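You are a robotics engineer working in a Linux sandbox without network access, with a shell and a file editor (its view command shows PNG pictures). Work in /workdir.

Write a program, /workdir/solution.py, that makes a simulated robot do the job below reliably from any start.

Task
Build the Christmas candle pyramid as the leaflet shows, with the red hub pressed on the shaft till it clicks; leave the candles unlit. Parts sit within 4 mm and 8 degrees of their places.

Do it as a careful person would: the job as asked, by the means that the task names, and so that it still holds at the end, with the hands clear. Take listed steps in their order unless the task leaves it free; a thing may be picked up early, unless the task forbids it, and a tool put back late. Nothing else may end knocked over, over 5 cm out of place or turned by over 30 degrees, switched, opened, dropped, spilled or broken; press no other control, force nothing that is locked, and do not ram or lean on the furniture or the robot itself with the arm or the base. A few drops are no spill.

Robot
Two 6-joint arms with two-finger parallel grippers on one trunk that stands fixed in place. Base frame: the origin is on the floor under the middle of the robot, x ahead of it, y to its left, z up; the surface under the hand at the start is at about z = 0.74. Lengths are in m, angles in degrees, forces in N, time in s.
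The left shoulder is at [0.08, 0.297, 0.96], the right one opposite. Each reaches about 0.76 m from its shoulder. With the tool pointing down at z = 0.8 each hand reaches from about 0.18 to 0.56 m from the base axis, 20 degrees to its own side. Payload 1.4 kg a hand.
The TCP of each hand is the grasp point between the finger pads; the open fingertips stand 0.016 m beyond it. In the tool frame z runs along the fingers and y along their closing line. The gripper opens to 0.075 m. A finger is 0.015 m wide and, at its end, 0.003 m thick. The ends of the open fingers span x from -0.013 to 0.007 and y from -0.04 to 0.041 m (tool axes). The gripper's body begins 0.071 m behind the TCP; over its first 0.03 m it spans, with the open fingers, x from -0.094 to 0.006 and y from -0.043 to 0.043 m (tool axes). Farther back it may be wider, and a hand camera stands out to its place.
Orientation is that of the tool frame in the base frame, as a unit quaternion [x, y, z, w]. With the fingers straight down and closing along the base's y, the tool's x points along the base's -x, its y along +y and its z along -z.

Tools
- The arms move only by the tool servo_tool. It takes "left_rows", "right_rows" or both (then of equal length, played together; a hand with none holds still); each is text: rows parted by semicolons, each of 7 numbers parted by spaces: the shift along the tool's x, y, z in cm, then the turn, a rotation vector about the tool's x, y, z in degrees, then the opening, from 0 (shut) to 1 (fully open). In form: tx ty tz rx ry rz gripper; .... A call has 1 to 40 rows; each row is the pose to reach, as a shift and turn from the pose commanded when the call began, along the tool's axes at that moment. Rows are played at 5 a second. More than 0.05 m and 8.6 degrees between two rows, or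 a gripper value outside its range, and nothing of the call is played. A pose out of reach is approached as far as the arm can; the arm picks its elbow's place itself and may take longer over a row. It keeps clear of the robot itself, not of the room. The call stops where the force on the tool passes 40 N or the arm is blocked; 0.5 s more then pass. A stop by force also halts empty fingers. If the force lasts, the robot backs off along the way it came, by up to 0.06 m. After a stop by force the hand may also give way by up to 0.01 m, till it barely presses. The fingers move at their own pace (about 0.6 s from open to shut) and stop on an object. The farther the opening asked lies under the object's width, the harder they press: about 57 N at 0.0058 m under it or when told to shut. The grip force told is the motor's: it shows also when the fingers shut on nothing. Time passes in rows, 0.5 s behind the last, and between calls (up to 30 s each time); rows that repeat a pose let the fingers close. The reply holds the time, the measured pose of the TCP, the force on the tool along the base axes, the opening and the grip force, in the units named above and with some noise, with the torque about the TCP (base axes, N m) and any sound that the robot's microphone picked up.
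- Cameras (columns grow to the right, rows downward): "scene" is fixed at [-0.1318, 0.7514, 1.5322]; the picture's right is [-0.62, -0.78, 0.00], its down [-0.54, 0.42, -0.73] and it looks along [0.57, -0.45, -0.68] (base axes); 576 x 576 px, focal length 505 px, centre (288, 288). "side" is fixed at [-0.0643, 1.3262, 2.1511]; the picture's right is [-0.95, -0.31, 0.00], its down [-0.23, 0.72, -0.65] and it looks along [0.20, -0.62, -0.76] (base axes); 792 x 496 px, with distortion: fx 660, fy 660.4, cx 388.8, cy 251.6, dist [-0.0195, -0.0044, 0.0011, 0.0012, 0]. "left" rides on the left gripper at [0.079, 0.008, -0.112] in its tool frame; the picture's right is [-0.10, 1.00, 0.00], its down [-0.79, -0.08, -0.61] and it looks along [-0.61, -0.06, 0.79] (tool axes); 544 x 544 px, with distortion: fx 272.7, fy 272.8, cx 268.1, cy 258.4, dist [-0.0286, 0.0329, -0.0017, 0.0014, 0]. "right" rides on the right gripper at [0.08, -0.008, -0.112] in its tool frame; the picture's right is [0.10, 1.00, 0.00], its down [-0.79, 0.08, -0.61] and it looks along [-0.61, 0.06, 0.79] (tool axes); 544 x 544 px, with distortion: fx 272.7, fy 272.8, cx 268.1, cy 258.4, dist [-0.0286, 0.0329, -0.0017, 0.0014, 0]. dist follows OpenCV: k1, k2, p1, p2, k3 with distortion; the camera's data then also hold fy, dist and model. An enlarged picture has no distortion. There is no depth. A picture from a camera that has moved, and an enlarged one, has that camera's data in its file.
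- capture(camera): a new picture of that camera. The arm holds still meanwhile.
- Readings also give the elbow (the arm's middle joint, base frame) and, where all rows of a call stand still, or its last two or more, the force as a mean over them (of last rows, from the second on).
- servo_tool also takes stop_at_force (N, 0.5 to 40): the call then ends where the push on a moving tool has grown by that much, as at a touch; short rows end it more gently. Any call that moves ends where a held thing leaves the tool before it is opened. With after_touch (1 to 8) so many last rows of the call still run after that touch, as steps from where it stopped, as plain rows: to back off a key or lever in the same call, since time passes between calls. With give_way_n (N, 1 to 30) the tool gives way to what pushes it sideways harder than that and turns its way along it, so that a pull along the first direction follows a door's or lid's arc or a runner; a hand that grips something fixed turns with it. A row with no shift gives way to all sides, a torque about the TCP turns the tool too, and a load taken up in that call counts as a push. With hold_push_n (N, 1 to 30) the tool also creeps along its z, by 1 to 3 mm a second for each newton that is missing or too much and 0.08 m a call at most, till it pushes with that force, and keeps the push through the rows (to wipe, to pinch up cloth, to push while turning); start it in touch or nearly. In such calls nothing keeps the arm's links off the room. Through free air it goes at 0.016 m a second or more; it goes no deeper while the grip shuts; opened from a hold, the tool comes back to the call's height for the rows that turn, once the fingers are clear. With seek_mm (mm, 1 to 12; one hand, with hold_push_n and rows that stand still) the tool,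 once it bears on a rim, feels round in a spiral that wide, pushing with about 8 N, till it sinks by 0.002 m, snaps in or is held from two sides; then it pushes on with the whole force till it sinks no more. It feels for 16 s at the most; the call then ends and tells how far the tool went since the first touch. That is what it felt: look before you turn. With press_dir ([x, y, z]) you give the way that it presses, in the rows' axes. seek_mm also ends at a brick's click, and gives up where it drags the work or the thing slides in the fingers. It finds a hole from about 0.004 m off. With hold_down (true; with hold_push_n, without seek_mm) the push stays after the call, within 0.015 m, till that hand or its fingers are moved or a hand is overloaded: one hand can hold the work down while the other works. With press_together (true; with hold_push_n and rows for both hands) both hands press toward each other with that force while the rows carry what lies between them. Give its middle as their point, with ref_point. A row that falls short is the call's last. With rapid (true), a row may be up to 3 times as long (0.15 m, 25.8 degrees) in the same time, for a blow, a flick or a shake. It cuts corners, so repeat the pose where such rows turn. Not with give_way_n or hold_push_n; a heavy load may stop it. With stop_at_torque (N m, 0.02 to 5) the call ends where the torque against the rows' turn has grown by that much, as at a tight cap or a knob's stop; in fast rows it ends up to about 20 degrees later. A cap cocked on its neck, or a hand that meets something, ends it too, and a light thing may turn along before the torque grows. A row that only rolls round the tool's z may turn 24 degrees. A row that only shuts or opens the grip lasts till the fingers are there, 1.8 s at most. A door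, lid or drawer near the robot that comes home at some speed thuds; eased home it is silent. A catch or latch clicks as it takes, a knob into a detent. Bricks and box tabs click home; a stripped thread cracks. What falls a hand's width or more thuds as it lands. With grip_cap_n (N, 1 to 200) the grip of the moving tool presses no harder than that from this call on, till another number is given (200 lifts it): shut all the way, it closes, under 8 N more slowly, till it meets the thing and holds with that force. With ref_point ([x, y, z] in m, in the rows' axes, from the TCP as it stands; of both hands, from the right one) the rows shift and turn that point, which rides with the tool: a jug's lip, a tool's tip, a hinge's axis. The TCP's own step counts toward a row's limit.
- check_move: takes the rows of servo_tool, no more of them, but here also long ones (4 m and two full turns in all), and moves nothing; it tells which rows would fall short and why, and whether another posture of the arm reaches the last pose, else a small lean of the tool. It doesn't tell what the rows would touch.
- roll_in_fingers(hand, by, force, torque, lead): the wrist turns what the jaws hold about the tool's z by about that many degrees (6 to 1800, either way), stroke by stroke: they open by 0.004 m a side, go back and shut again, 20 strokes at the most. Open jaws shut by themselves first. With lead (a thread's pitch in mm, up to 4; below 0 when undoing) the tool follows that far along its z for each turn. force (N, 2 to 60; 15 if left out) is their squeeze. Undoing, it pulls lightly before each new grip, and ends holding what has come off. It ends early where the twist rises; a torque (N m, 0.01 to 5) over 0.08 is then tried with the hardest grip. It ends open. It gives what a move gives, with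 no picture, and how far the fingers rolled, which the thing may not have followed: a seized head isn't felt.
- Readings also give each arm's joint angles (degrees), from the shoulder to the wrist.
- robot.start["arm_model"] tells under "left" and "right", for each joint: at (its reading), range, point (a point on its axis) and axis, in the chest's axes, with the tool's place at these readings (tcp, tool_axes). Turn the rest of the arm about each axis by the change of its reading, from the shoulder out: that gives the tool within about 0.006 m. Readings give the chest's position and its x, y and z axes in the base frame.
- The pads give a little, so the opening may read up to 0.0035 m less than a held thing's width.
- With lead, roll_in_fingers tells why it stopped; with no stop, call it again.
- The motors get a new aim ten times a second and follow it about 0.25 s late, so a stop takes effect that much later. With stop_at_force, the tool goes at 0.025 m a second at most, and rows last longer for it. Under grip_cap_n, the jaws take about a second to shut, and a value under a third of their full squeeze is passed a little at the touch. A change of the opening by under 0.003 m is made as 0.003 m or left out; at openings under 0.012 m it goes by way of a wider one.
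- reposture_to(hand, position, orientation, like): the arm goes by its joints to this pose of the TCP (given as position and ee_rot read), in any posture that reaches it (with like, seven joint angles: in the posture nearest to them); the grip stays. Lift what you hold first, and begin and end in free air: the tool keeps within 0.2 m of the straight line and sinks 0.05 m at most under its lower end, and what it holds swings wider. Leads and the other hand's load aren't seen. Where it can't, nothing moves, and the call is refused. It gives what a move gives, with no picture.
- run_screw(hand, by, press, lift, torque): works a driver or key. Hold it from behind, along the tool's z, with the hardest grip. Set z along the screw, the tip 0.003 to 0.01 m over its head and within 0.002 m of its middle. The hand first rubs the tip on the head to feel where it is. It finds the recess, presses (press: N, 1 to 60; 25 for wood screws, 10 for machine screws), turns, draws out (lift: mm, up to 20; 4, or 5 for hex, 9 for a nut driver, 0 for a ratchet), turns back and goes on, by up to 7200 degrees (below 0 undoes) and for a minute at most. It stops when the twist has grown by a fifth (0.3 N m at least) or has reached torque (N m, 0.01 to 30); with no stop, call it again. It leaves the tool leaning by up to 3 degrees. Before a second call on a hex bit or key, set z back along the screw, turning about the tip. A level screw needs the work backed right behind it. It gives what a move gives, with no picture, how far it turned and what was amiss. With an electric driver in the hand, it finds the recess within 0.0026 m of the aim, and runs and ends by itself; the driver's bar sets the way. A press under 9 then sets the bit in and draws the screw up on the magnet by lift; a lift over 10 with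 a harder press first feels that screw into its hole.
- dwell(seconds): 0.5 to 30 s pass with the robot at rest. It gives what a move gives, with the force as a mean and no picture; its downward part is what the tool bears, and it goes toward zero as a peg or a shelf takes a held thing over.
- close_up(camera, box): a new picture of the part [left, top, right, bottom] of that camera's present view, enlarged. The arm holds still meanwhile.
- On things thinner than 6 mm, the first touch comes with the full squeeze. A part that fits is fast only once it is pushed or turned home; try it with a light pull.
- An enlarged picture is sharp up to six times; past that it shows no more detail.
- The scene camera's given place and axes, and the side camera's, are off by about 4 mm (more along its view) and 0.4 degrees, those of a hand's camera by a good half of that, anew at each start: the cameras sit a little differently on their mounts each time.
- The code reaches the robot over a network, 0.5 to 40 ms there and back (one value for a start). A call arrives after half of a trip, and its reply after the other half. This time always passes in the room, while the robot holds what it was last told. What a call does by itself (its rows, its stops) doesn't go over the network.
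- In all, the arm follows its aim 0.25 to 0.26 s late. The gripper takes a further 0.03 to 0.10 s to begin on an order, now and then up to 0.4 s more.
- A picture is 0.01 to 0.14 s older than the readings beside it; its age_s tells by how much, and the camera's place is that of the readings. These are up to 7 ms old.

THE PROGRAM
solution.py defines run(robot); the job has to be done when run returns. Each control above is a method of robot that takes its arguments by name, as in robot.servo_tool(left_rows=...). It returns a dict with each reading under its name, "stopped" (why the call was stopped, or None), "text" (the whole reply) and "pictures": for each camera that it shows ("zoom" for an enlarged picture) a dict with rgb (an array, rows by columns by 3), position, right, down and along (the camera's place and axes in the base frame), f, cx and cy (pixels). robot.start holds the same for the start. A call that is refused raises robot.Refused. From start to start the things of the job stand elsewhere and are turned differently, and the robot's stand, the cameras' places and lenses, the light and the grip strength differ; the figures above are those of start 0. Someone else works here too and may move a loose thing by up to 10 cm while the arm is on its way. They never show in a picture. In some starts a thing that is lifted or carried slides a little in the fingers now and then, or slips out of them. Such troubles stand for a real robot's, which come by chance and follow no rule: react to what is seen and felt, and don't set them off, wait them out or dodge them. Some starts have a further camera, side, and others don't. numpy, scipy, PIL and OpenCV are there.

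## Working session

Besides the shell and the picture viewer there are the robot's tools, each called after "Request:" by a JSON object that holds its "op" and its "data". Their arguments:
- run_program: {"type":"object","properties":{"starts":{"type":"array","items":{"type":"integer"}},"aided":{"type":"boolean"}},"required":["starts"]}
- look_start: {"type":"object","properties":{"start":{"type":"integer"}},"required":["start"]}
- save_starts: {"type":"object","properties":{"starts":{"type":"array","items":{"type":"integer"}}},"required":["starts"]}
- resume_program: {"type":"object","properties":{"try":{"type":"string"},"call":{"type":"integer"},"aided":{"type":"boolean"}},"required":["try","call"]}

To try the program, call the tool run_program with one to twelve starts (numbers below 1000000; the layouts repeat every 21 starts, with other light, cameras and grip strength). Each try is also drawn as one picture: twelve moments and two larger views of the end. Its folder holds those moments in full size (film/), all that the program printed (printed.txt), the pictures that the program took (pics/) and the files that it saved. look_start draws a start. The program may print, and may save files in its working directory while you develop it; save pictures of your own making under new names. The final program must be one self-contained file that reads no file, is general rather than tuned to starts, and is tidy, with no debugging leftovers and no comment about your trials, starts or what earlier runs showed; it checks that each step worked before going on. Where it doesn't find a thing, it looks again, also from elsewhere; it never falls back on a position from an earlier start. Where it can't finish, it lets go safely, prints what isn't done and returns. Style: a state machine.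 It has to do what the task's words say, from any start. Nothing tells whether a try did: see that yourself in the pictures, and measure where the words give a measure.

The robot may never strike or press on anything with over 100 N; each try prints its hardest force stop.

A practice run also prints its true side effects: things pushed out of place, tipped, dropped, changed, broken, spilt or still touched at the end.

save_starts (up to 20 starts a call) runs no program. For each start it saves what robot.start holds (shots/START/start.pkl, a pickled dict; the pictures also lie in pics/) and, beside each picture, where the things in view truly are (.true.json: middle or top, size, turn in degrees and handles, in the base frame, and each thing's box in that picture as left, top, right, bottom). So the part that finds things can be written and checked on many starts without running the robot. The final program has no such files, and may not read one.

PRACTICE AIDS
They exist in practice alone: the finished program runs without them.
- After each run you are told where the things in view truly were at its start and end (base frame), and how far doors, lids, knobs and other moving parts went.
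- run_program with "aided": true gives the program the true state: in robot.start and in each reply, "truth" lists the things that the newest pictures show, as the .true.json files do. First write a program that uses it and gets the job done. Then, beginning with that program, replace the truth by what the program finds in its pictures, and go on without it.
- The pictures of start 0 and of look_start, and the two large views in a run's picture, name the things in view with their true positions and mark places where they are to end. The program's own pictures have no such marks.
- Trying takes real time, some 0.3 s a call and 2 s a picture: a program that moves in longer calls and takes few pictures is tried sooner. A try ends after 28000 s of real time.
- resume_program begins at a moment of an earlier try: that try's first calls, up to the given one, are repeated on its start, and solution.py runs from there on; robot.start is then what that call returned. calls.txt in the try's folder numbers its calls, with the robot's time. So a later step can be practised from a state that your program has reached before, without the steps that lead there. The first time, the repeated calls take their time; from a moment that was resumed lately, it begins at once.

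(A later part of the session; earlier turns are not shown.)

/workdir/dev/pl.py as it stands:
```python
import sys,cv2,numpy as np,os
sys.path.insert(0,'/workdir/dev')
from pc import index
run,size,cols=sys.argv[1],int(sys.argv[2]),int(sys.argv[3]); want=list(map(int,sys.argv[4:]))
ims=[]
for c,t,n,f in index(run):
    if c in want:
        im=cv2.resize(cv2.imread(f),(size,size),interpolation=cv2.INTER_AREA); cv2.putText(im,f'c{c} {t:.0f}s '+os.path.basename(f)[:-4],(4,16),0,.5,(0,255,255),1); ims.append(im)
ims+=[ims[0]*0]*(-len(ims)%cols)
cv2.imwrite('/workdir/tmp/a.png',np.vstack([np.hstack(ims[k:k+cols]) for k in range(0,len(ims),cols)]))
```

View /workdir/tmp/a.png

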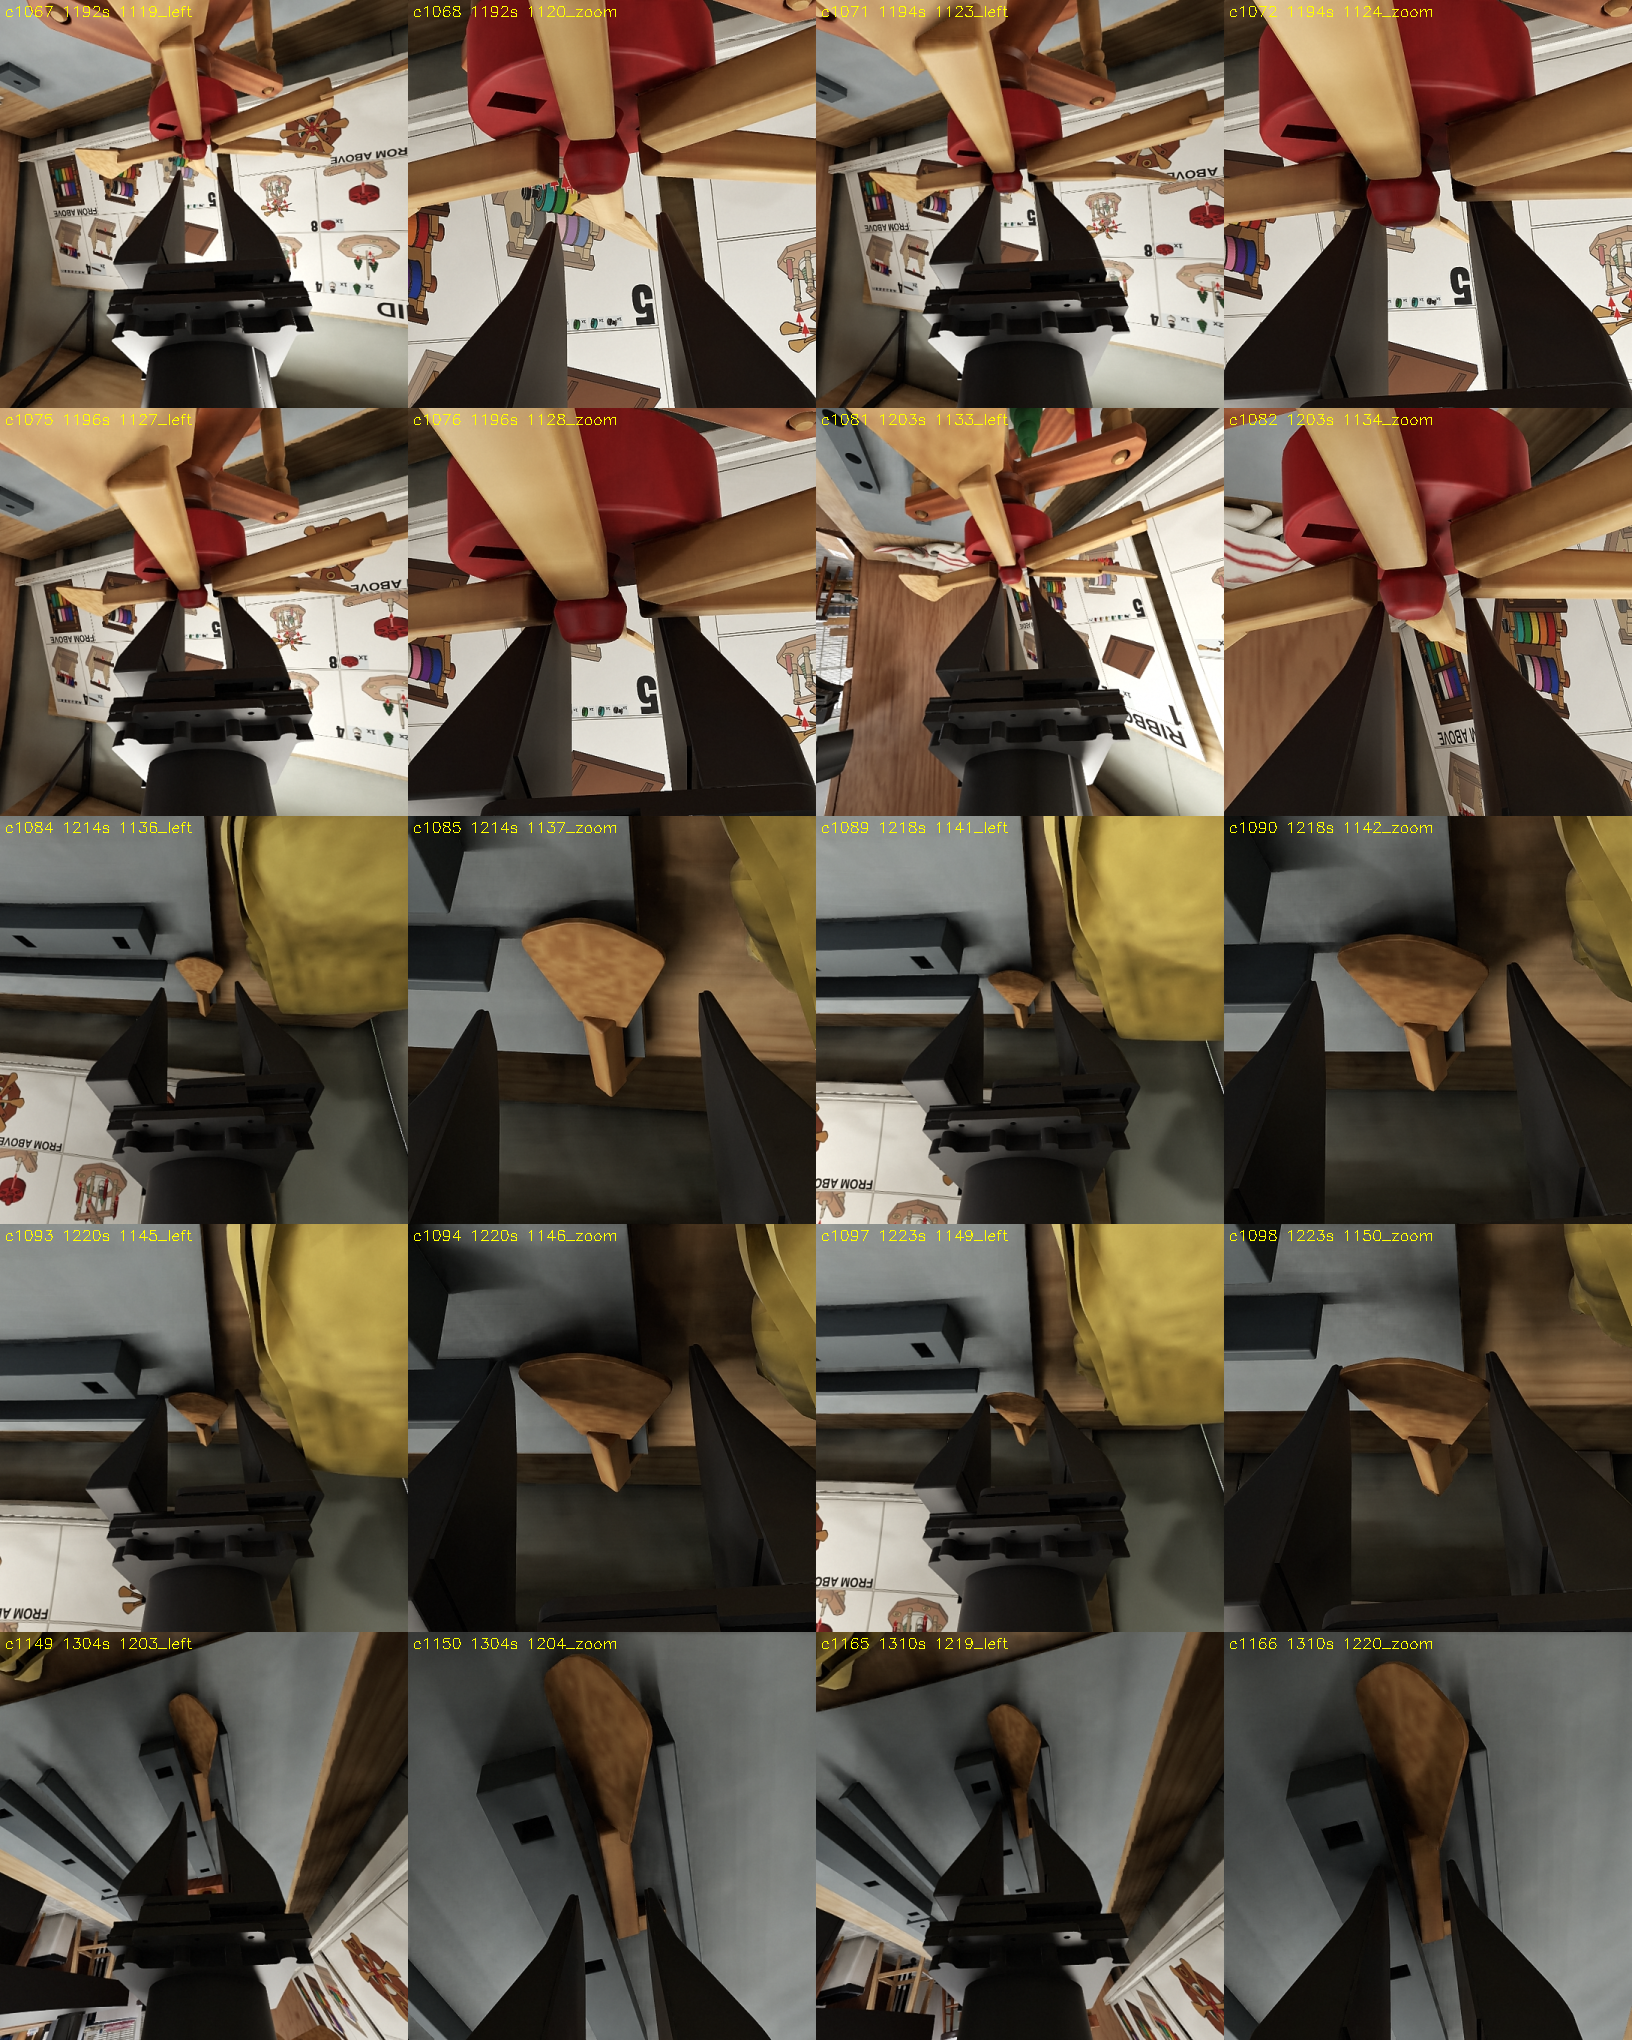

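```bash
cd /workdir; export OMP_NUM_THREADS=1 OPENBLAS_NUM_THREADS=1; sed -n 1146,1172p runs/047_start239/calls.txt | tr '\n' ';'; echo; sed -n 1209,1235p runs/047_start239/calls.txt | tr '\n' ';'; python3 dev/pl.py 047_start239 408 4 1154 1157 1160 1163 1213 1219 1224 1269 1316 1322 1372 1465 1469 1475 1522 1578 1625 1646 1668 1715 1771 1821 1842 1863
```

```text
1146 1280.8 s close_up;1147 1300.3 s servo_tool;1148 1304.3 s servo_tool;1149 1304.3 s capture;1150 1304.4 s close_up;1151 1305.8 s servo_tool;1152 1306.5 s servo_tool;1153 1306.6 s capture;1154 1306.6 s close_up;1155 1307.7 s servo_tool;1156 1307.7 s capture;1157 1307.7 s close_up;1158 1308.5 s servo_tool;1159 1308.6 s capture;1160 1308.7 s close_up;1161 1309.5 s servo_tool;1162 1309.5 s capture;1163 1309.5 s close_up;1164 1310.4 s servo_tool;1165 1310.4 s capture;1166 1310.5 s close_up;1167 1312.1 s dwell;1168 1314.2 s servo_tool;1169 1315.3 s dwell;1170 1316.0 s reposture_to;1171 1322.5 s servo_tool;1172 1322.5 s capture;
1209 1358.9 s close_up;1210 1367.5 s servo_tool;1211 1371.3 s servo_tool;1212 1371.4 s capture;1213 1371.4 s close_up;1214 1372.9 s servo_tool;1215 1373.6 s servo_tool;1216 1374.4 s servo_tool;1217 1375.1 s servo_tool;1218 1375.2 s capture;1219 1375.2 s close_up;1220 1376.3 s servo_tool;1221 1377.1 s servo_tool;1222 1377.8 s servo_tool;1223 1377.9 s capture;1224 1377.9 s close_up;1225 1378.7 s servo_tool;1226 1379.5 s servo_tool;1227 1380.2 s servo_tool;1228 1380.3 s capture;1229 1380.3 s close_up;1230 1381.1 s servo_tool;1231 1381.9 s servo_tool;1232 1382.6 s servo_tool;1233 1382.7 s capture;1234 1382.7 s close_up;1235 1383.5 s servo_tool;
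```

View /workdir/tmp/a.png

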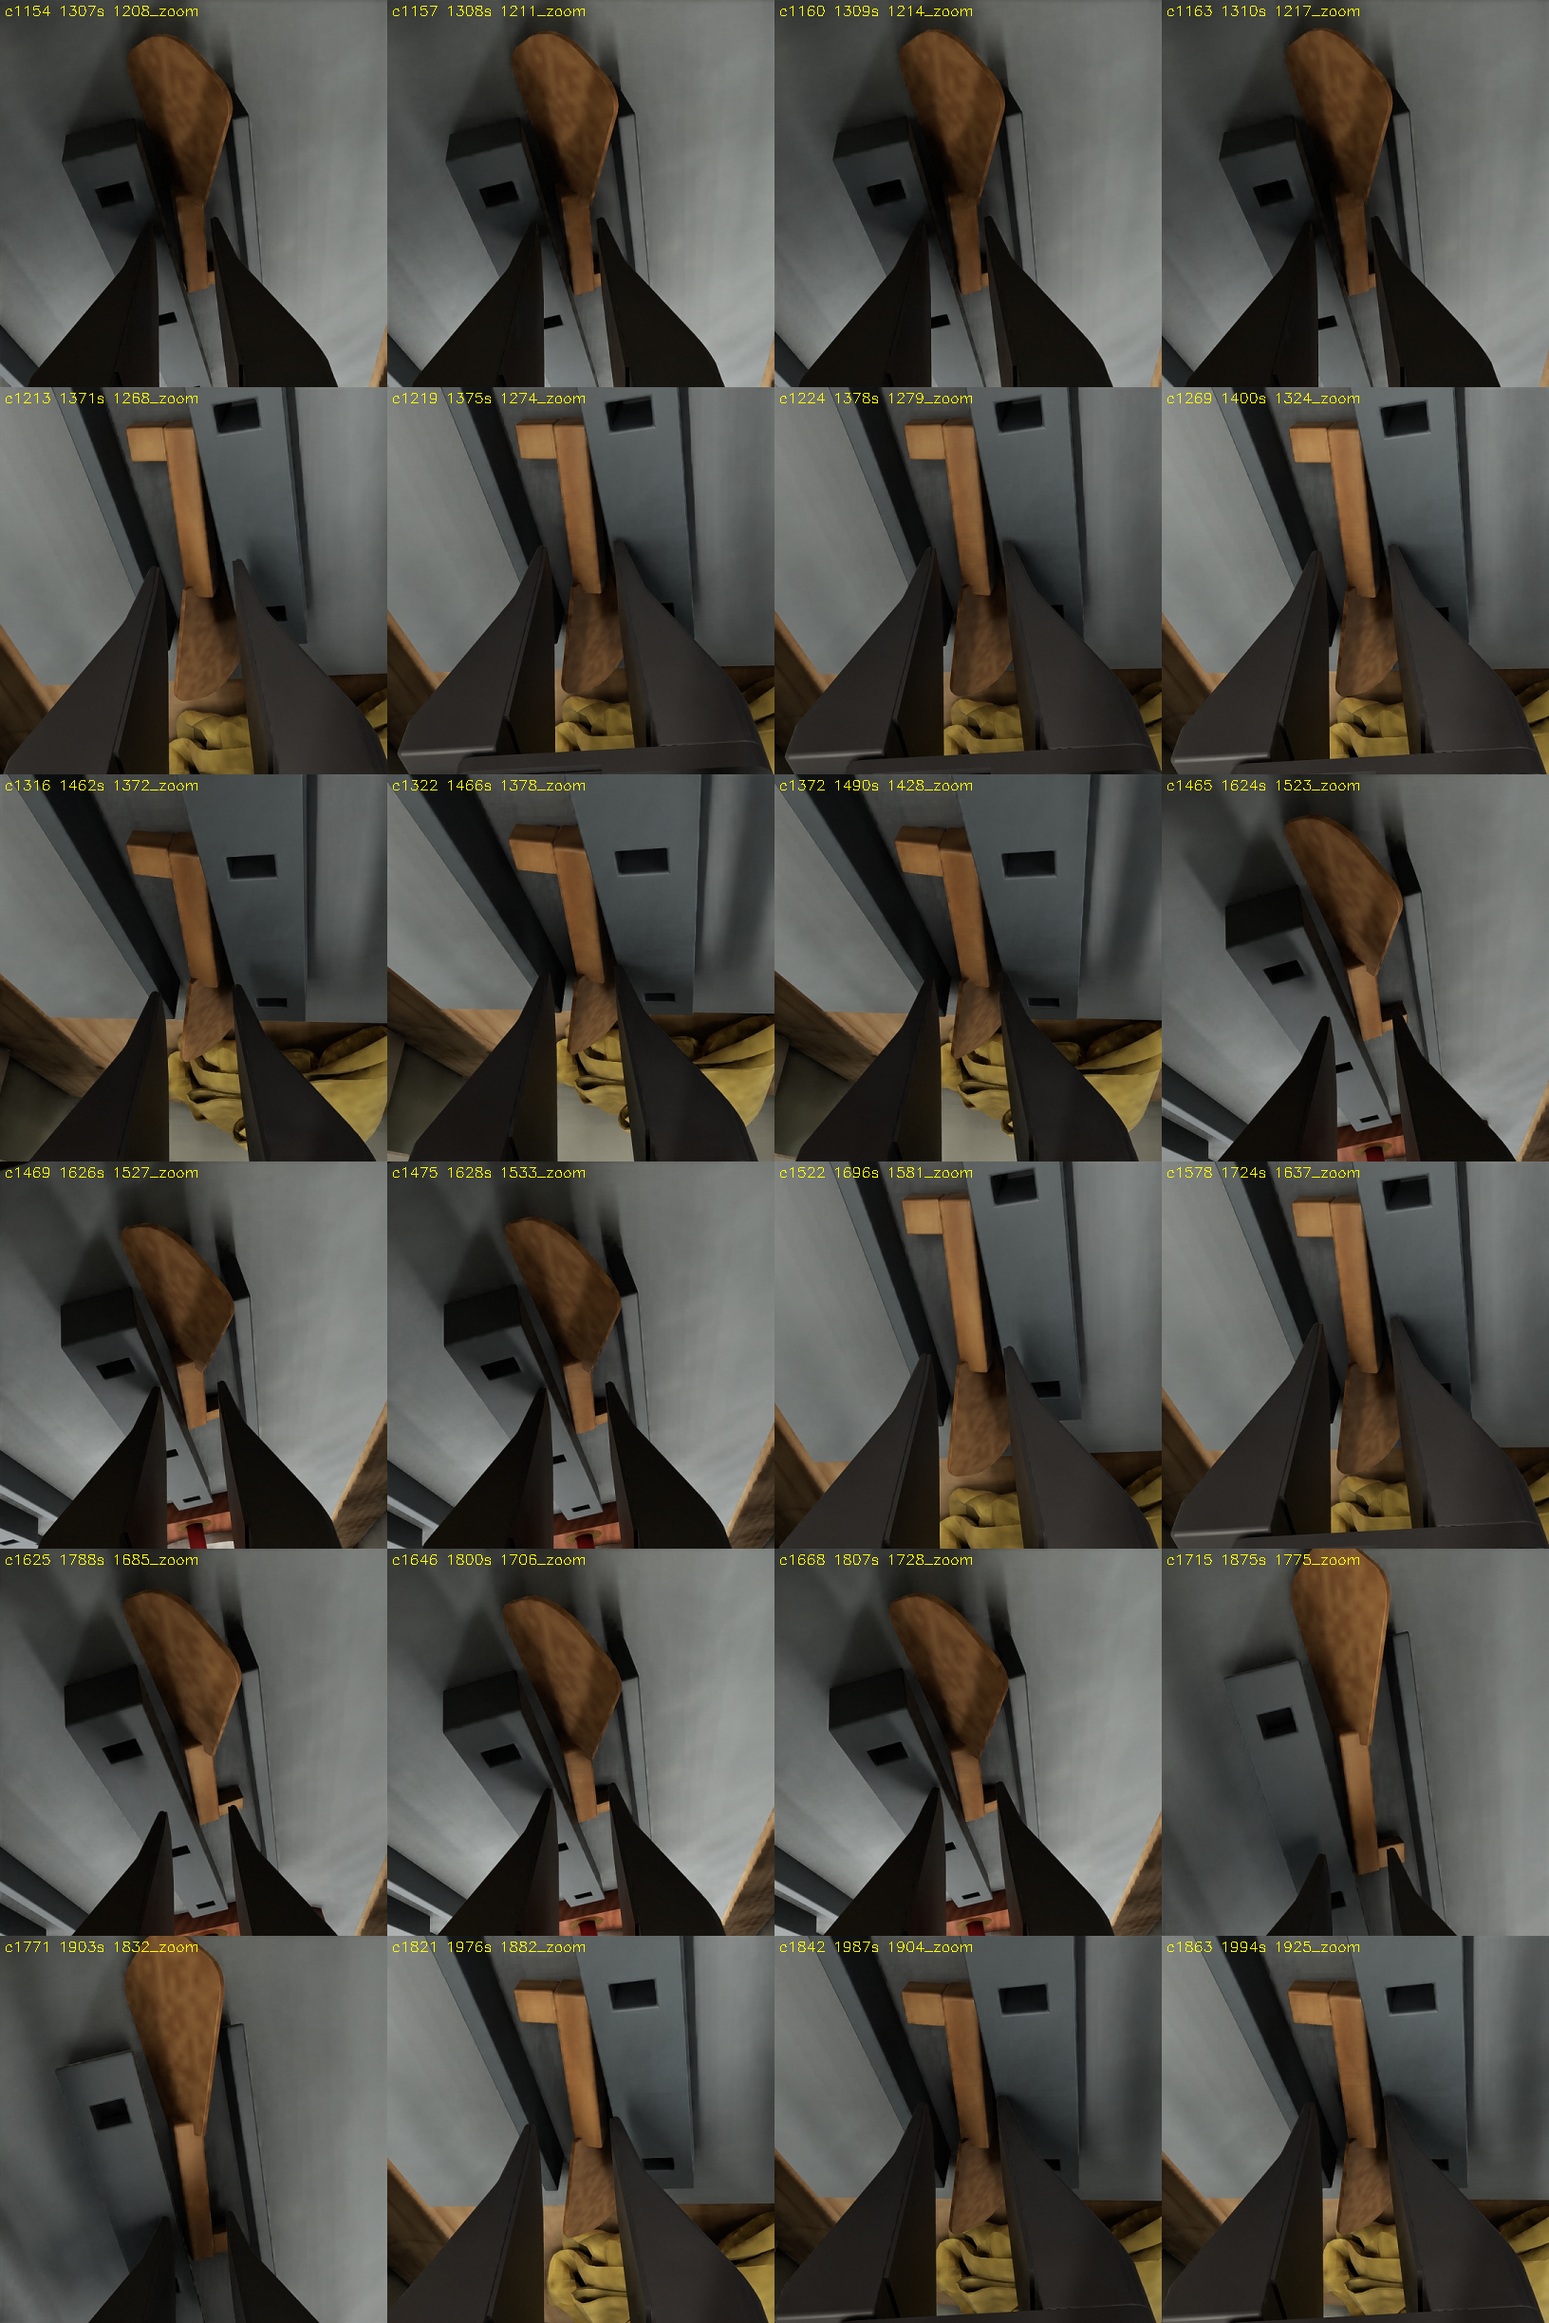

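```bash
cd /workdir; cat src/g_plan.py; sed -n 1,217p src/b_shape.py
```

```text
# ---------------------------------------------------------------------------------------------
# Planning: clearance from the room, the kit and the other arm; ways between postures.
# ---------------------------------------------------------------------------------------------

ROOM = vec(
    ((-212, -380, -99), (130, 380, -1.5)),     # tray, which a fingertip may just touch
    ((-999, -600, -999), (220, 600, -10.5)),   # table, likewise
    ((-310, -999, -99), (400, -570, 999)),     # armoire
    ((-999, 580, -99), (400, 999, 999)),       # left wall
    ((128, -450, 55), (400, 450, 105)),        # ledge under the leaflets
    ((155, -450, 55), (400, 450, 190)),        # leaflets
    ((170, -999, 190), (400, 999, 999)),
    ((30, -520, 497), (400, 520, 999)),        # shelf
    ((-110, 415, -9), (110, 600, 35)),         # cloths
    ((-230, -560, -9), (100, -392, 28))) * MM
RIMS = np.vstack([np.linspace(*ends, 150) for ends in vec(
    ((-212, -380, -1), (-212, 380, -1)), ((-212, -380, -1), (130, -380, -1)), ((-212, 380, -1), (130, 380, -1)),
    ((128, -450, 55), (128, 450, 55)), ((128, -450, 105), (128, 450, 105)), ((155, -450, 190), (155, 450, 190))) * MM])
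TRUNK = vec([(-0.4, -0.44, 0.84), (0.185, 0.44, 0.905)],
            [(0, 0.23, 0.9), (0.135, 0.37, 1.03)], [(0, -0.37, 0.9), (0.135, -0.23, 1.03)])


def box_distance(points, boxes):
    """From points (..., 3) to the nearest of some boxes, each given by two corners."""
    nearest = np.full(points.shape[:-1], 1.0)
    low, high = points.reshape(-1, 3).min(0) - 0.08, points.reshape(-1, 3).max(0) + 0.08
    for start, end in boxes[(boxes[:, 0] < high).all(1) & (boxes[:, 1] > low).all(1)]:
        out = np.maximum(start - points, points - end)
        nearest = np.minimum(nearest, norm(np.maximum(out, 0)) + np.minimum(out.max(-1), 0))
    return nearest


def hand_distance(arm, points, opening):
    """How far points, given in the tool's axes, lie from the fingers; the body counts as 3 mm larger."""
    folded = points.copy()
    folded[..., 1] = np.abs(points[..., 1]) - opening / 2
    body = np.minimum(arm.hand.shape.distance(points), arm.stalk.shape.distance(points - np.float32(arm.stalk.local[:3, 3])))
    return np.minimum(arm.fingers[0].shape.distance(folded), body - 3 * MM)


def hand_points(arm, opening, which, load=None):
    """The skin or the corners of the hand and its load, in the tool's axes."""
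    places = [np.zeros(3), arm.stalk.local[:3, 3], EY * opening / 2, -EY * opening / 2]
    points = [getattr(frame.shape, which) + place for frame, place in zip(arm.solids(), places)]
    return np.vstack(points + ([apply(load[1], getattr(load[0], which))] if load else []))


def hull(arm, q, opening, load=None):
    """The hand's corners, the arm's balls and their radii in some postures, as the robot itself takes them to be."""
    readings = q - arm.errors(q, 0, arm.state)
    return (apply(arm_frames(arm.root, readings)[2], hand_points(arm, opening, 'corners', load)),
            link_balls(arm.root, readings), LINK_RADII + LINK_MARGINS + arm.shyness)


def arms_apart(a, b):
    """The room between two hulls."""
    def between(points, other):
        return (norm(points[..., None, :] - other[1][..., None, :, :]) - other[2]).min(-1)

    return np.min([(between(a[1], b) - a[2]).min(-1), between(a[0], b).min(-1) - 11 * MM, between(b[0], a).min(-1) - 11 * MM], 0)


class Space:
    """What an arm has to keep clear of. The first of the solids is the tray."""

    def __init__(self, arm, solids, other=None):
        self.arm = arm
        self.other = other and hull(other, other.q, other.width)
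        solids = list(solids) + (other.solids() if other else [])
        cloud = np.vstack([apply(solid.T, solid.shape.skin) for solid in solids] + [solids[0].shape.edges[:, :3]])
        self.cloud = np.float32(cloud[(cloud[:, 2] > 0.5 * MM) | (box_distance(cloud, ROOM[:1]) > 2 * MM)])
        self.coarse = thinned(self.cloud[self.cloud[:, 2] > 30 * MM], 15 * MM)
        self.cloud = np.vstack([self.cloud, np.float32(RIMS)])

    def clearance(self, q, opening, load=None):
        """The least gap in each posture, up to FAR. load is a shape and its pose in the hand."""
        q = np.reshape(q, (-1, 6))
        return np.concatenate([self.gaps(q[k:k + 12], opening, load) for k in range(0, len(q), 12)] + [np.zeros(0)])

    def gaps(self, q, opening, load):
        arm = self.arm
        T, balls = arm.pose_at(q), arm.balls_at(q)
        corners = apply(T, hand_points(arm, opening, 'corners', load))
        furniture = box_distance(corners, ROOM).min(1)
        gaps = [furniture, 5 * furniture, (box_distance(balls, ROOM) - LINK_RADII).min(1),
                box_distance(apply(inv(arm.stand), corners), TRUNK).min(1) - 5 * MM,
                (box_distance(apply(inv(arm.stand), balls[:, 5:]), TRUNK) - LINK_RADII[5:]).min(1)]
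        if len(self.coarse):
            squares = (balls ** 2).sum(-1)[..., None] - 2 * balls @ self.coarse.T + (self.coarse ** 2).sum(1)
            gaps.append((np.sqrt(np.maximum(squares.min(2), 0)) - LINK_RADII).min(1) - 10 * MM)
        if self.other:
            gaps.append(arms_apart(hull(arm, q, opening, load), self.other))
        low, high = corners.min((0, 1)) - FAR, corners.max((0, 1)) + FAR
        near = self.cloud[((self.cloud > low) & (self.cloud < high)).all(1)]
        if len(near):
            gaps.append(hand_distance(arm, apply(np.float32(inv(T)), near), opening).min(1))
            if load:
                gaps.append(load[0].distance(apply(np.float32(inv(T @ load[1])), near)).min(1) - 2 * MM)
        return np.minimum(np.min(gaps, 0), FAR - 3 * MM)

    def way(self, start, goal, opening, load=None):
        """Postures that lead from start to goal, found by growing a tree from each; None if there are none.
        The longer the search takes, the less room it asks for."""
        arm, rng, ends = self.arm, np.random.default_rng(0), np.array([start, goal])
        at_ends = np.minimum(self.clearance(ends, opening, load), 14 * MM) - 1.5 * MM

        def marks(q):
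            return apply(arm.pose_at(q), vec((0, 0, 0), (0.09, 0, -0.12), (-0.04, 0, -0.2)))

        def apart(a, b):
            return norm(marks(a) - marks(b)).max(-1) + 0.06 * np.abs(a - b).max(-1)

        def advance(a, b, margin):
            """b if the straight way to it is free, or else a posture well short of what is in the way."""
            q = a + (b - a) * np.linspace(0, 1, 3 + int(apart(a, b) / (12 * MM)))[:, None]
            need = np.minimum(margin, (at_ends + apart(q[:, None], ends) / 8).min(1))
            for k in range(1, len(q), 6):
                tight = self.clearance(q[k:k + 6], opening, load) < need[k:k + 6]
                if tight.any():
                    return q[int((k + tight.argmax() - 1) * 0.7)]
            return b

        def grow(tree, target, margin):
            branch = tree[apart(np.array([branch[-1] for branch in tree]), target).argmin()]
            reached = advance(branch[-1], target, margin)
            if reached is target or apart(reached, branch[-1]) > 10 * MM:
                tree.append(branch + [reached])
                return tree[-1]
            return branch

        def targets(end):
            """Postures around an end and, in turn, ones that are drawn back from the work."""
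            yield end
            for size in itertools.cycle((0.04, 0.1, 0.06, 0.15)):
                T = arm.pose_at(end)
                step = (rng.normal(0, 0.5, 3) * (1, 1, 0) + EZ * rng.random() - T[:3, 2] * rng.random()) * size
                near = shifted(T, step)
                q = start + (goal - start) * rng.uniform(-0.1, 1.1) + rng.normal(0, 0.2, 6)
                q[1:3] += rng.uniform(-1, 0), rng.uniform(-0.4, 0.7)
                yield from (q for q, room in map(arm.angles, (near, arm.pose_at(q)))
                            if room > 0.02 and not (load and arm.pose_at(q)[0, 3] < min(TABLE_EDGE + 60 * MM, T[0, 3])))

        trees, sources = [[[start]], [[goal]]], [targets(start), targets(goal)]
        for k, margin in enumerate(np.repeat(vec(14, 8, 4, 1.5) * MM, (40, 60, 80, 150))):
            own = grow(trees[k % 2], next(sources[k % 2]), margin)
            other = grow(trees[1 - k % 2], own[-1], margin)
            if other[-1] is own[-1]:
                path = (own + other[-2::-1])[::-1 if k % 2 else 1]
                way = [0]
                while way[-1] < len(path) - 1:
                    way.append(next((i for i in range(len(path) - 1, way[-1] + 1, -1)
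                                     if advance(path[way[-1]], path[i], max(margin, 8 * MM)) is path[i]), way[-1] + 1))
                return np.array(path)[way[1:]]
        return None


# ---------------------------------------------------------------------------------------------
# Shapes: edges for matching against pictures, convex cells for hiding and clearance.
# ---------------------------------------------------------------------------------------------

TEAK, PINE, RED, GREEN, WHITE, BLACK, TRAY, HOLE, BRASS, ORANGE = range(10)
CELL_FACES = 14
GOLDEN = 0.6180339887
FAR = 20 * MM
SPOKES = vec(*itertools.product((-1, -0.3, 0.3, 1), repeat=3), (0.01, 0.01, 1))


def ring(radius, count, start=0.0, centre=(0, 0)):
    angles = start + np.arange(count) * 2 * math.pi / count
    return np.stack([np.cos(angles), np.sin(angles)], 1) * radius + centre


def rectangle(x0, x1, y0, y1, bevel=0.0):
    if not bevel:
        return vec((x0, y0), (x1, y0), (x1, y1), (x0, y1))
    return vec((x0 + bevel, y0), (x1 - bevel, y0), (x1, y0 + bevel), (x1, y1 - bevel),
               (x1 - bevel, y1), (x0 + bevel, y1), (x0, y1 - bevel), (x0, y0 + bevel))


def with_z(outline, z):
    return np.column_stack([outline, np.full(len(outline), float(z))])


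def midpoints(length, spacing):
    count = max(1, round(length / spacing))
    return (np.arange(count) + 0.5) / count


def thinned(points, grain):
    return points[np.unique(np.round(points / grain) @ (1, 1e4, 1e8), return_index=True)[1]]


class Shape:
    """Built in millimetres, kept in metres."""

    def __init__(self, spacing=1.0, grain=4.0, glossy=False):
        self.spacing, self.grain, self.glossy, self.grid = spacing, grain, glossy, None
        self.edges, self.limbs, self.skin, self.spots = [], [], [], []
        self.planes, self.spheres, self.stuffs = [], [], []

    def edge(self, points, tangents, normal_a, normal_b, stuff_a, stuff_b=None):
        """Points where face a, to the tangent's left, meets face b. Without stuff_b: an outline only."""
        columns = [points * MM, tangents, normal_a, normal_b, [stuff_a], [-1 if stuff_b is None else stuff_b]]
        self.edges.append(np.hstack([np.broadcast_to(c, (len(points), np.shape(c)[-1])) for c in columns]))

    def line(self, start, end, *faces):
        self.edge(start + midpoints(norm(end - start), self.spacing)[:, None] * (end - start),
                  unit(end - start), *faces)

    def patch(self, a, b, c, d):
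        """Covers the face between the lines ab and cd with skin points."""
        u, v = (np.linspace(0, 1, 2 + int(max(norm(p), norm(q)) / self.grain * 1.5))
                for p, q in ((b - a, d - c), (c - a, d - b)))
        near, far = a + u[:, None] * (b - a), c + u[:, None] * (d - c)
        self.skin.append((near + v[:, None, None] * (far - near)).reshape(-1, 3) * MM)

    def cell(self, lower, upper, stuff):
        """A convex solid between two outlines that run anticlockwise; returns its faces' normals."""
        points = np.vstack([lower, upper])
        onward = np.roll(lower + upper, -1, 0) - lower - upper
        top = unit(np.cross(onward[0], onward[1]))
        normals = np.vstack([unit(np.cross(onward, upper - lower)), -top, top])
        planes = np.column_stack([normals, (points @ normals.T).max(0) * MM])
        self.planes.append(planes[np.arange(CELL_FACES) % len(planes)])
        centre = (points.min(0) + points.max(0)) / 2
        self.spheres.append(np.append(centre, norm(points - centre).max()) * MM)
        self.stuffs.append(stuff)
        return normals

    def loft(self, lower, upper, stuff=None, sharp=True, foot=True, lid=True):
        """A convex solid with its edges; one that is not sharp shows only its outline."""
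        normals = self.cell(lower, upper, stuff)
        crease = stuff if sharp else None
        count = len(lower)
        for i in range(count):
            j = (i + 1) % count
            self.patch(lower[i], lower[j], upper[i], upper[j])
            if lid:
                self.patch(upper[i], upper[j], upper.mean(0), upper.mean(0))
            if stuff is None:
                continue
            if lid:
                self.line(upper[i], upper[j], normals[-1], normals[i], stuff, crease)
            if foot:
                self.line(lower[i], lower[j], normals[i], normals[-2], stuff, crease)
            self.line(lower[j], upper[j], normals[i], normals[j], stuff, crease)
        return self

    def prism(self, outline, z0, z1, stuff=None, frame=np.eye(4), **style):
        return self.loft(apply(frame, with_z(outline, z0)), apply(frame, with_z(outline, z1)), stuff, **style)

    def box(self, x0, x1, y0, y1, z0, z1, stuff=None, **style):
        return self.prism(rectangle(x0, x1, y0, y1), z0, z1, stuff, **style)

    def mark(self, outline, z, inside, outside):
        """A hole's rim or an inlay on a face that looks up."""
        points = with_z(outline, z)
        for start, end in zip(points, np.roll(points, -1, 0)):
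            self.line(start, end, EZ, EZ, inside, outside)
        return self.spot(points.mean(0), inside)

    def disc(self, centre, radius, z, inside, outside, up=1):
        count = max(16, round(2 * math.pi * radius / self.spacing))
        self.edge(with_z(ring(radius, count, 0, centre), z), with_z(ring(up, count, math.pi / 2), 0),
                  EZ * up, EZ * up, inside, outside)
        return self.spot(vec(*centre, z), inside) if inside == HOLE else self

    def spot(self, point, stuff):
        """A small patch of colour that tells which way the shape is turned."""
        self.spots.append((point * MM, stuff))
        return self

    def lathe(self, profile, stuff, creases=()):
        """A turned solid about z. The profile holds (radius, z) from the foot up; creases index it."""
        profile = np.array(profile, float)
        profile = np.vstack([(0, profile[0, 1]), profile, (0, profile[-1, 1])])
        steps = np.diff(profile, axis=0)
        normals = unit(np.column_stack([steps[:, 1], -steps[:, 0]]))
        for k, (start, step, normal) in enumerate(zip(profile, steps, normals)):
            if step[1] > 0:
                along = start + midpoints(norm(step), self.spacing)[:, None] * step
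                self.limbs.append(np.column_stack([along * MM, np.tile([*normal, stuff], (len(along), 1))]))
                end = start + step
                self.cell(with_z(ring(start[0], 12), start[1]), with_z(ring(end[0], 12), end[1]), stuff)
            for radius, z in start + np.linspace(0, 1, 1 + int(norm(step) / 4), endpoint=False)[:, None] * step:
                self.skin.append(with_z(ring(radius, 3 + int(radius * 1.5), z), z) * MM)
            bulge = k and steps[k - 1, 0] * step[1] - steps[k - 1, 1] * step[0] > 0
            if bulge or k - 1 in creases:
                count = max(12, round(2 * math.pi * start[0] / self.spacing))
                above, below = (with_z(ring(n[0], count), n[1]) for n in (normal, normals[k - 1]))
                self.edge(with_z(ring(start[0], count), start[1]), with_z(ring(1, count, math.pi / 2), 0),
                          above, below, stuff, stuff if k - 1 in creases else None)
        return self

    def done(self, symmetry=1):
        self.symmetry = symmetry
        self.edges = np.vstack(self.edges or [np.zeros((0, 14))])
        self.limbs = np.vstack(self.limbs or [np.zeros((0, 5))])
        self.planes, self.spheres = np.array(self.planes), np.array(self.spheres)
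        skin = np.vstack(self.skin)
        self.corners = skin[np.unique((skin @ SPOKES.T).argmax(0))]
        self.skin = np.vstack([thinned(skin, self.grain * MM), self.corners])
        self.flat = self.stuffs[0] == PINE and not len(self.limbs)
        self.centre = (self.skin.min(0) + self.skin.max(0)) / 2
        self.radius = norm(self.skin - self.centre).max()
        return self

    def outline(self, eye):
        """What shows from eye: points, tangents, the stuff to the left and right (-1: open), and a lottery."""
        point, tangent, a, b = (self.edges[:, k:k + 3] for k in (0, 3, 6, 9))
        stuff_a, stuff_b = self.edges[:, 12], self.edges[:, 13]
        sight = unit(eye - point)
        face_a, face_b = (a * sight).sum(1), (b * sight).sum(1)
        only_a, only_b = (face_a > 0) & (face_b <= 0), (face_b > 0) & (face_a <= 0)
        both = (face_a > 0) & (face_b > 0) & (stuff_b >= 0)
        keep = np.flatnonzero(only_a | only_b | both)
        flip = only_b[keep] | (both & (face_a < 0.06) & (face_b > face_a))[keep]
        own = np.where(flip & (stuff_b[keep] >= 0), stuff_b[keep], stuff_a[keep])
        other = np.where((both & (np.minimum(face_a, face_b) > 0.06))[keep], stuff_b[keep], -1)
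        found = [(point[keep], tangent[keep] * np.where(flip, -1, 1)[:, None], own, other, keep)]
        radius, z, out, up, stuff = self.limbs.T
        cosine = (out * radius + up * (z - eye[2])) / (out * max(math.hypot(*eye[:2]), 1e-9))
        keep = np.flatnonzero(np.abs(cosine) < 1)
        for side in (1, -1):
            angle = math.atan2(eye[1], eye[0]) + side * np.arccos(cosine[keep])
            way = np.column_stack([np.cos(angle), np.sin(angle)])
            found.append((np.column_stack([way * radius[keep, None], z[keep]]),
                          side * np.column_stack([-way * up[keep, None], out[keep]]),
                          stuff[keep], np.full(len(keep), -1), keep))
        point, tangent, own, other, index = (np.concatenate(column) for column in zip(*found))
        return point, tangent, own.astype(int), other.astype(int), index * GOLDEN % 1

    def mirrors(self, eye):
        """Whether it is glossy and seen end-on from close by, so that its sides take the colours around them."""
        return self.glossy and norm(eye - self.centre) < 0.19 and abs(unit(eye - self.centre)[2]) > 0.85

    def hides(self, eye, points, margin):
        """Which points lie behind the solid, grown by margin, as seen from eye."""
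        rays = points - eye
        length = norm(rays)
        rays = rays / length[:, None]
        centres = self.spheres[:, :3] - eye
        along = rays @ centres.T
        reach = self.spheres[:, 3] + max(margin, 0) * 1.7
        i, k = np.nonzero(((centres ** 2).sum(1) - along ** 2 < reach ** 2) & (along - reach < length[:, None]))
        planes = self.planes[k]
        rate = np.einsum('pfd,pd->pf', planes[..., :3], rays[i])
        cross = (planes[..., 3] + margin - planes[..., :3] @ eye) / np.where(np.abs(rate) < 1e-9, 1e-9, rate)
        enter = np.where(rate <= -1e-9, cross, 0).max(1, initial=0)
        leave = np.where(rate > -1e-9, cross, np.inf).min(1, initial=np.inf)
        hidden = np.zeros(len(points), bool)
        hidden[i[(enter < leave) & (enter < length[i] - 4 * max(margin, 0))]] = True
        return hidden

    def distance(self, points):
        """How far points lie outside the solid (below 0: inside), up to FAR, read from a grid."""
        if self.grid is None:
            self.step = max(1.0 * MM, np.prod(np.ptp(self.skin, axis=0) + 2 * FAR) ** (1 / 3) / 100)
            self.corner = np.float32(self.skin.min(0) - FAR - self.step)
            axes = [np.arange(low, high + FAR + 2 * self.step, self.step, dtype=np.float32)
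                    for low, high in zip(self.corner, self.skin.max(0))]
            self.grid = np.full([len(axis) for axis in axes], FAR, np.float32)
            for planes, sphere in zip(np.float32(self.planes), self.spheres):
                window = tuple(slice(*np.searchsorted(axis, (c - sphere[3] - FAR, c + sphere[3] + FAR)))
                               for axis, c in zip(axes, sphere))
                x, y, z = np.ix_(*(axis[part] for axis, part in zip(axes, window)))
                depth = functools.reduce(np.maximum, (a * x + b * y + (c * z - d) for a, b, c, d in planes))
                self.grid[window] = np.minimum(self.grid[window], depth)
            self.grid[[0, -1]] = self.grid[:, [0, -1]] = self.grid[:, :, [0, -1]] = FAR
        index = ((points - self.corner) * np.float32(1 / self.step) + np.float32(0.5)).astype(np.int32)
        return self.grid.take(np.ravel_multi_index(np.moveaxis(index, -1, 0), self.grid.shape, mode='clip'))
```

```bash
cd /workdir; cat dev/off.py dev/tidy.py dev/all.sh; ls dev; grep -c "" runs/04[0-6]*/dev.txt | wc -l; for f in runs/03[5-9]*/dev.txt runs/04*/dev.txt; do awk -v f=$f '/   width /{w=$3; if (w==43.4||w==2.5){ n=NR; s=f" "$0; pend=1; next} else if(pend){print s, "-> next width", $2, $3; pend=0}} /!! trouble/{if(pend){print s, "-> TROUBLE", substr($0,1,150); pend=0}}' $f; done | cut -c1-220
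```

```text
# offline harness: restore a checkpoint on a stand-in robot, replay the logged looks
from base import *
import glob,pickle
from fake import Fake
_h=open('/workdir/dev/hook.py').read(); exec(_h[_h.index('_ARM='):_h.index('_choose=')])
def log(*a): print(*a)
import base as _b; _b.log=log
def rundir(run): return sorted(glob.glob(f'/workdir/runs/{run}') or glob.glob(f'/workdir/runs/{run}*'))[0]
_kinds={}; _prep=Kind.prepare
def _prep2(self,arm):
    if self.name not in _kinds: _prep(self,arm); _kinds[self.name]=self.grasps,self.widths,self.costs,self.square
    self.grasps,self.widths,self.costs,self.square=_kinds[self.name]
Kind.prepare=_prep2
make_kinds=functools.cache(make_kinds); tray_shape=functools.cache(tray_shape); palm_shape=functools.cache(palm_shape); finger_shape=functools.cache(finger_shape); camera_shape=functools.cache(camera_shape)
def job_at(run,ck='end'):
    d=rundir(run); r=Fake(int(d.split('start')[1])%21,False); r.n=0; job=Job(r)
    c=pickle.load(open(f'{d}/end.pkl' if ck=='end' else f'{d}/ck{ck:04d}.pkl','rb')); restore(job,c)
    for a in job.world.arms:
        r.T[a.side]=a.command; r.r[a.side+'_position']=list(a.command[:3,3]); r.r[a.side+'_ee_rot']=list(Rotation.from_matrix(a.command[:3,:3]).as_quat()); r.r[a.side+'_gripper_width']=a.width
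    return job
def set_state(w,st):
    fr=w.parts+[None]*0
    for a,d in zip(w.arms,st['arms']):
        a.hand.local=d['T']; a.camera.local=d['cam']; a.stalk.local=pose(d['cam'][:3,3]); a.width=d['width']; a.gain=d['gain']; a.held=None
        for f,s in zip(a.fingers,(1,-1)): f.local=pose((0,s*a.width/2,0))
    for t,(n,T,p) in zip(w.parts,st['things']):
        t.known=n!='?'; t.parent=None; t.local=T
    for t,(n,T,p) in zip(w.parts,st['things']):
        if p is not None:
            Frame.attach(t,w.parts[p] if p>=0 else w.arms[p+2].hand)
            if p<0: w.arms[p+2].held=t
def notes(run):
    d=rundir(run); L=load(d); P={}
    for e in L:
        if e['name']!='note' and e['r']['pictures'] and e['name']!='start': P[e['pic']]=e
    return {e['kw']['id']:dict(e['kw'],n=e['n'],get=lambda e=e:[(pic(d,P[k]),s) for k,s in e['kw']['pics']]) for e in L if e['name']=='note' and e['tag']=='fit'}
def views_of(w,n,when='after'):
    set_state(w,n[when]); arm={a.side:a for a in w.arms}
    return [View(p,arm[s].camera,arm[s].gain) for p,s in n['get']()]
def kept(w,N,ids):
    return [v.keep(w.hands()) for i in ids for v in views_of(w,N[i])]
# views of a tidy run (no log), placed with the arms of a dev run of the same start
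from off import *
import json
def tidy_pics(run,a,b):
    fs=sorted((int(os.path.basename(f).split('_')[0]),f) for f in glob.glob(f'/workdir/runs/{run}/pics/*.png'))
    out=[]
    for n,f in fs:
        if a<=n<=b:
            d=json.load(open(f[:-3]+'json')); d['rgb']=cv2.imread(f)[:,:,::-1].copy(); d['n']=n; d['name']=f.split('_')[-1][:-4]; out.append(d)
    return out
def tidy_survey(w,run,a,b):
    ps=tidy_pics(run,a,b); views=[]
    for p,z in zip(ps,ps[1:]):
        if p['name'] in ('left','right') and z['name']=='zoom':
            arm=w.arms[p['name']=='right']; arm.moved_to(arm_angles(arm.root,camera_pose(p)@inv(arm.mount))[0])
            other=w.other(arm); other.hand.local=shifted(other.hand.T,EZ*5)
            v=[View(x,arm.camera,arm.gain) for x in (p,z)]; f=w.match([arm],v,{},(14,7,3.5,1.5))
            if f.support()[0]>.42: w.accept(f); views+=[x.keep(w.hands()) for x in v]
            else: print('unsure',p['n'])
    return views
#!/bin/bash
cd /workdir/dev; export OMP_NUM_THREADS=1 OPENBLAS_NUM_THREADS=1
(python3 dry.py ${A:-0 2 4 6 8 10 12 14 16 18 20} > ../tmp/o1 2>&1 & python3 dry.py ${B:-1 3 5 7 9 11 13 15 17 19} > ../tmp/o2 2>&1; wait); sort -n ../tmp/o1 ../tmp/o2 | cut -c1-190
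all.sh
base.py
calls.py
cq.py
cq2.py
d.sh
dims.py
dry.py
e1.py
e2.py
e3.py
e4.py
e5.py
ed.py
expG.py
expH.py
fake.py
final.py
fr.py
fr2.py
gapsr.py
glances.py
head.txt
holds.py
hook.py
jq.py
lifts.py
lk.py
lm.py
logs.py
meet.py
mk.sh
mm.py
mont.py
o1.py
off.py
old
ortho.py
pc.py
pl.py
pm.py
probe.py
proj.py
pt.py
puts.py
q.py
q2.py
reach_list.py
rec.py
replay.py
slides.py
sv.py
t1.py
t10.py
t11.py
t12.py
t13.py
t14.py
t15.py
t16.py
t17.py
t18.py
t19.py
t2.py
t20.py
t21.py
t22.py
t23.py
t24.py
t25.py
t26.py
t27.py
t28.py
t29.py
t3.py
t30.py
t31.py
t4.py
t5.py
t6.py
t7.py
t8.py
t9.py
tidy.py
top.py
truths.py
why.py
world.py
x_drop.py
x_settle.py
zoom.py
50
runs/036_start90/dev.txt    width 41.5 43.4 -> next width 10.200000000000001 10.3
runs/036_start92/dev.txt    width 41.0 43.4 -> next width 9.1 10.3
runs/038_start97/dev.txt    width 0.9 2.5 -> next width 9.0 10.3
runs/039_start113/dev.txt    width 41.0 43.4 -> next width 9.2 10.3
runs/039_start117/dev.txt    width 1.1 2.5 -> next width 9.1 10.3
runs/039_start118/dev.txt    width 1.0 2.5 -> next width 9.0 10.3
runs/040_start127/dev.txt    width 1.0 2.5 -> next width 8.8 10.3
runs/040_start132/dev.txt    width 41.7 43.4 -> next width 10.1 10.3
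runs/041_start155/dev.txt    width 41.2 43.4 -> next width 9.0 10.3
runs/041_start159/dev.txt    width 1.1 2.5 -> next width 8.8 10.3
runs/041_start160/dev.txt    width 1.0 2.5 -> next width 8.6 10.3
runs/046_start195/dev.txt    width 41.5 43.4 -> next width 10.200000000000001 10.3
runs/046_start195/dev.txt    width 1.2 2.5 -> next width 9.0 10.3
runs/046_start201/dev.txt    width 1.2 2.5 -> next width 8.6 10.3
runs/046_start202/dev.txt    width 1.0 2.5 -> next width 8.9 10.3
runs/046_start204/dev.txt    width 1.1 2.5 -> next width 9.2 10.3
runs/046_start206/dev.txt    width 1.1 2.5 -> next width 9.2 10.3
runs/046_start207/dev.txt    width 1.0 2.5 -> next width 9.1 10.3
runs/046_start211/dev.txt    width 1.0 2.5 -> next width 9.2 10.3
runs/046_start211/dev.txt    width 1.0 2.5 -> next width 10.200000000000001 10.3
runs/046_start211/dev.txt    width 1.0 2.5 -> next width 9.2 10.3
```

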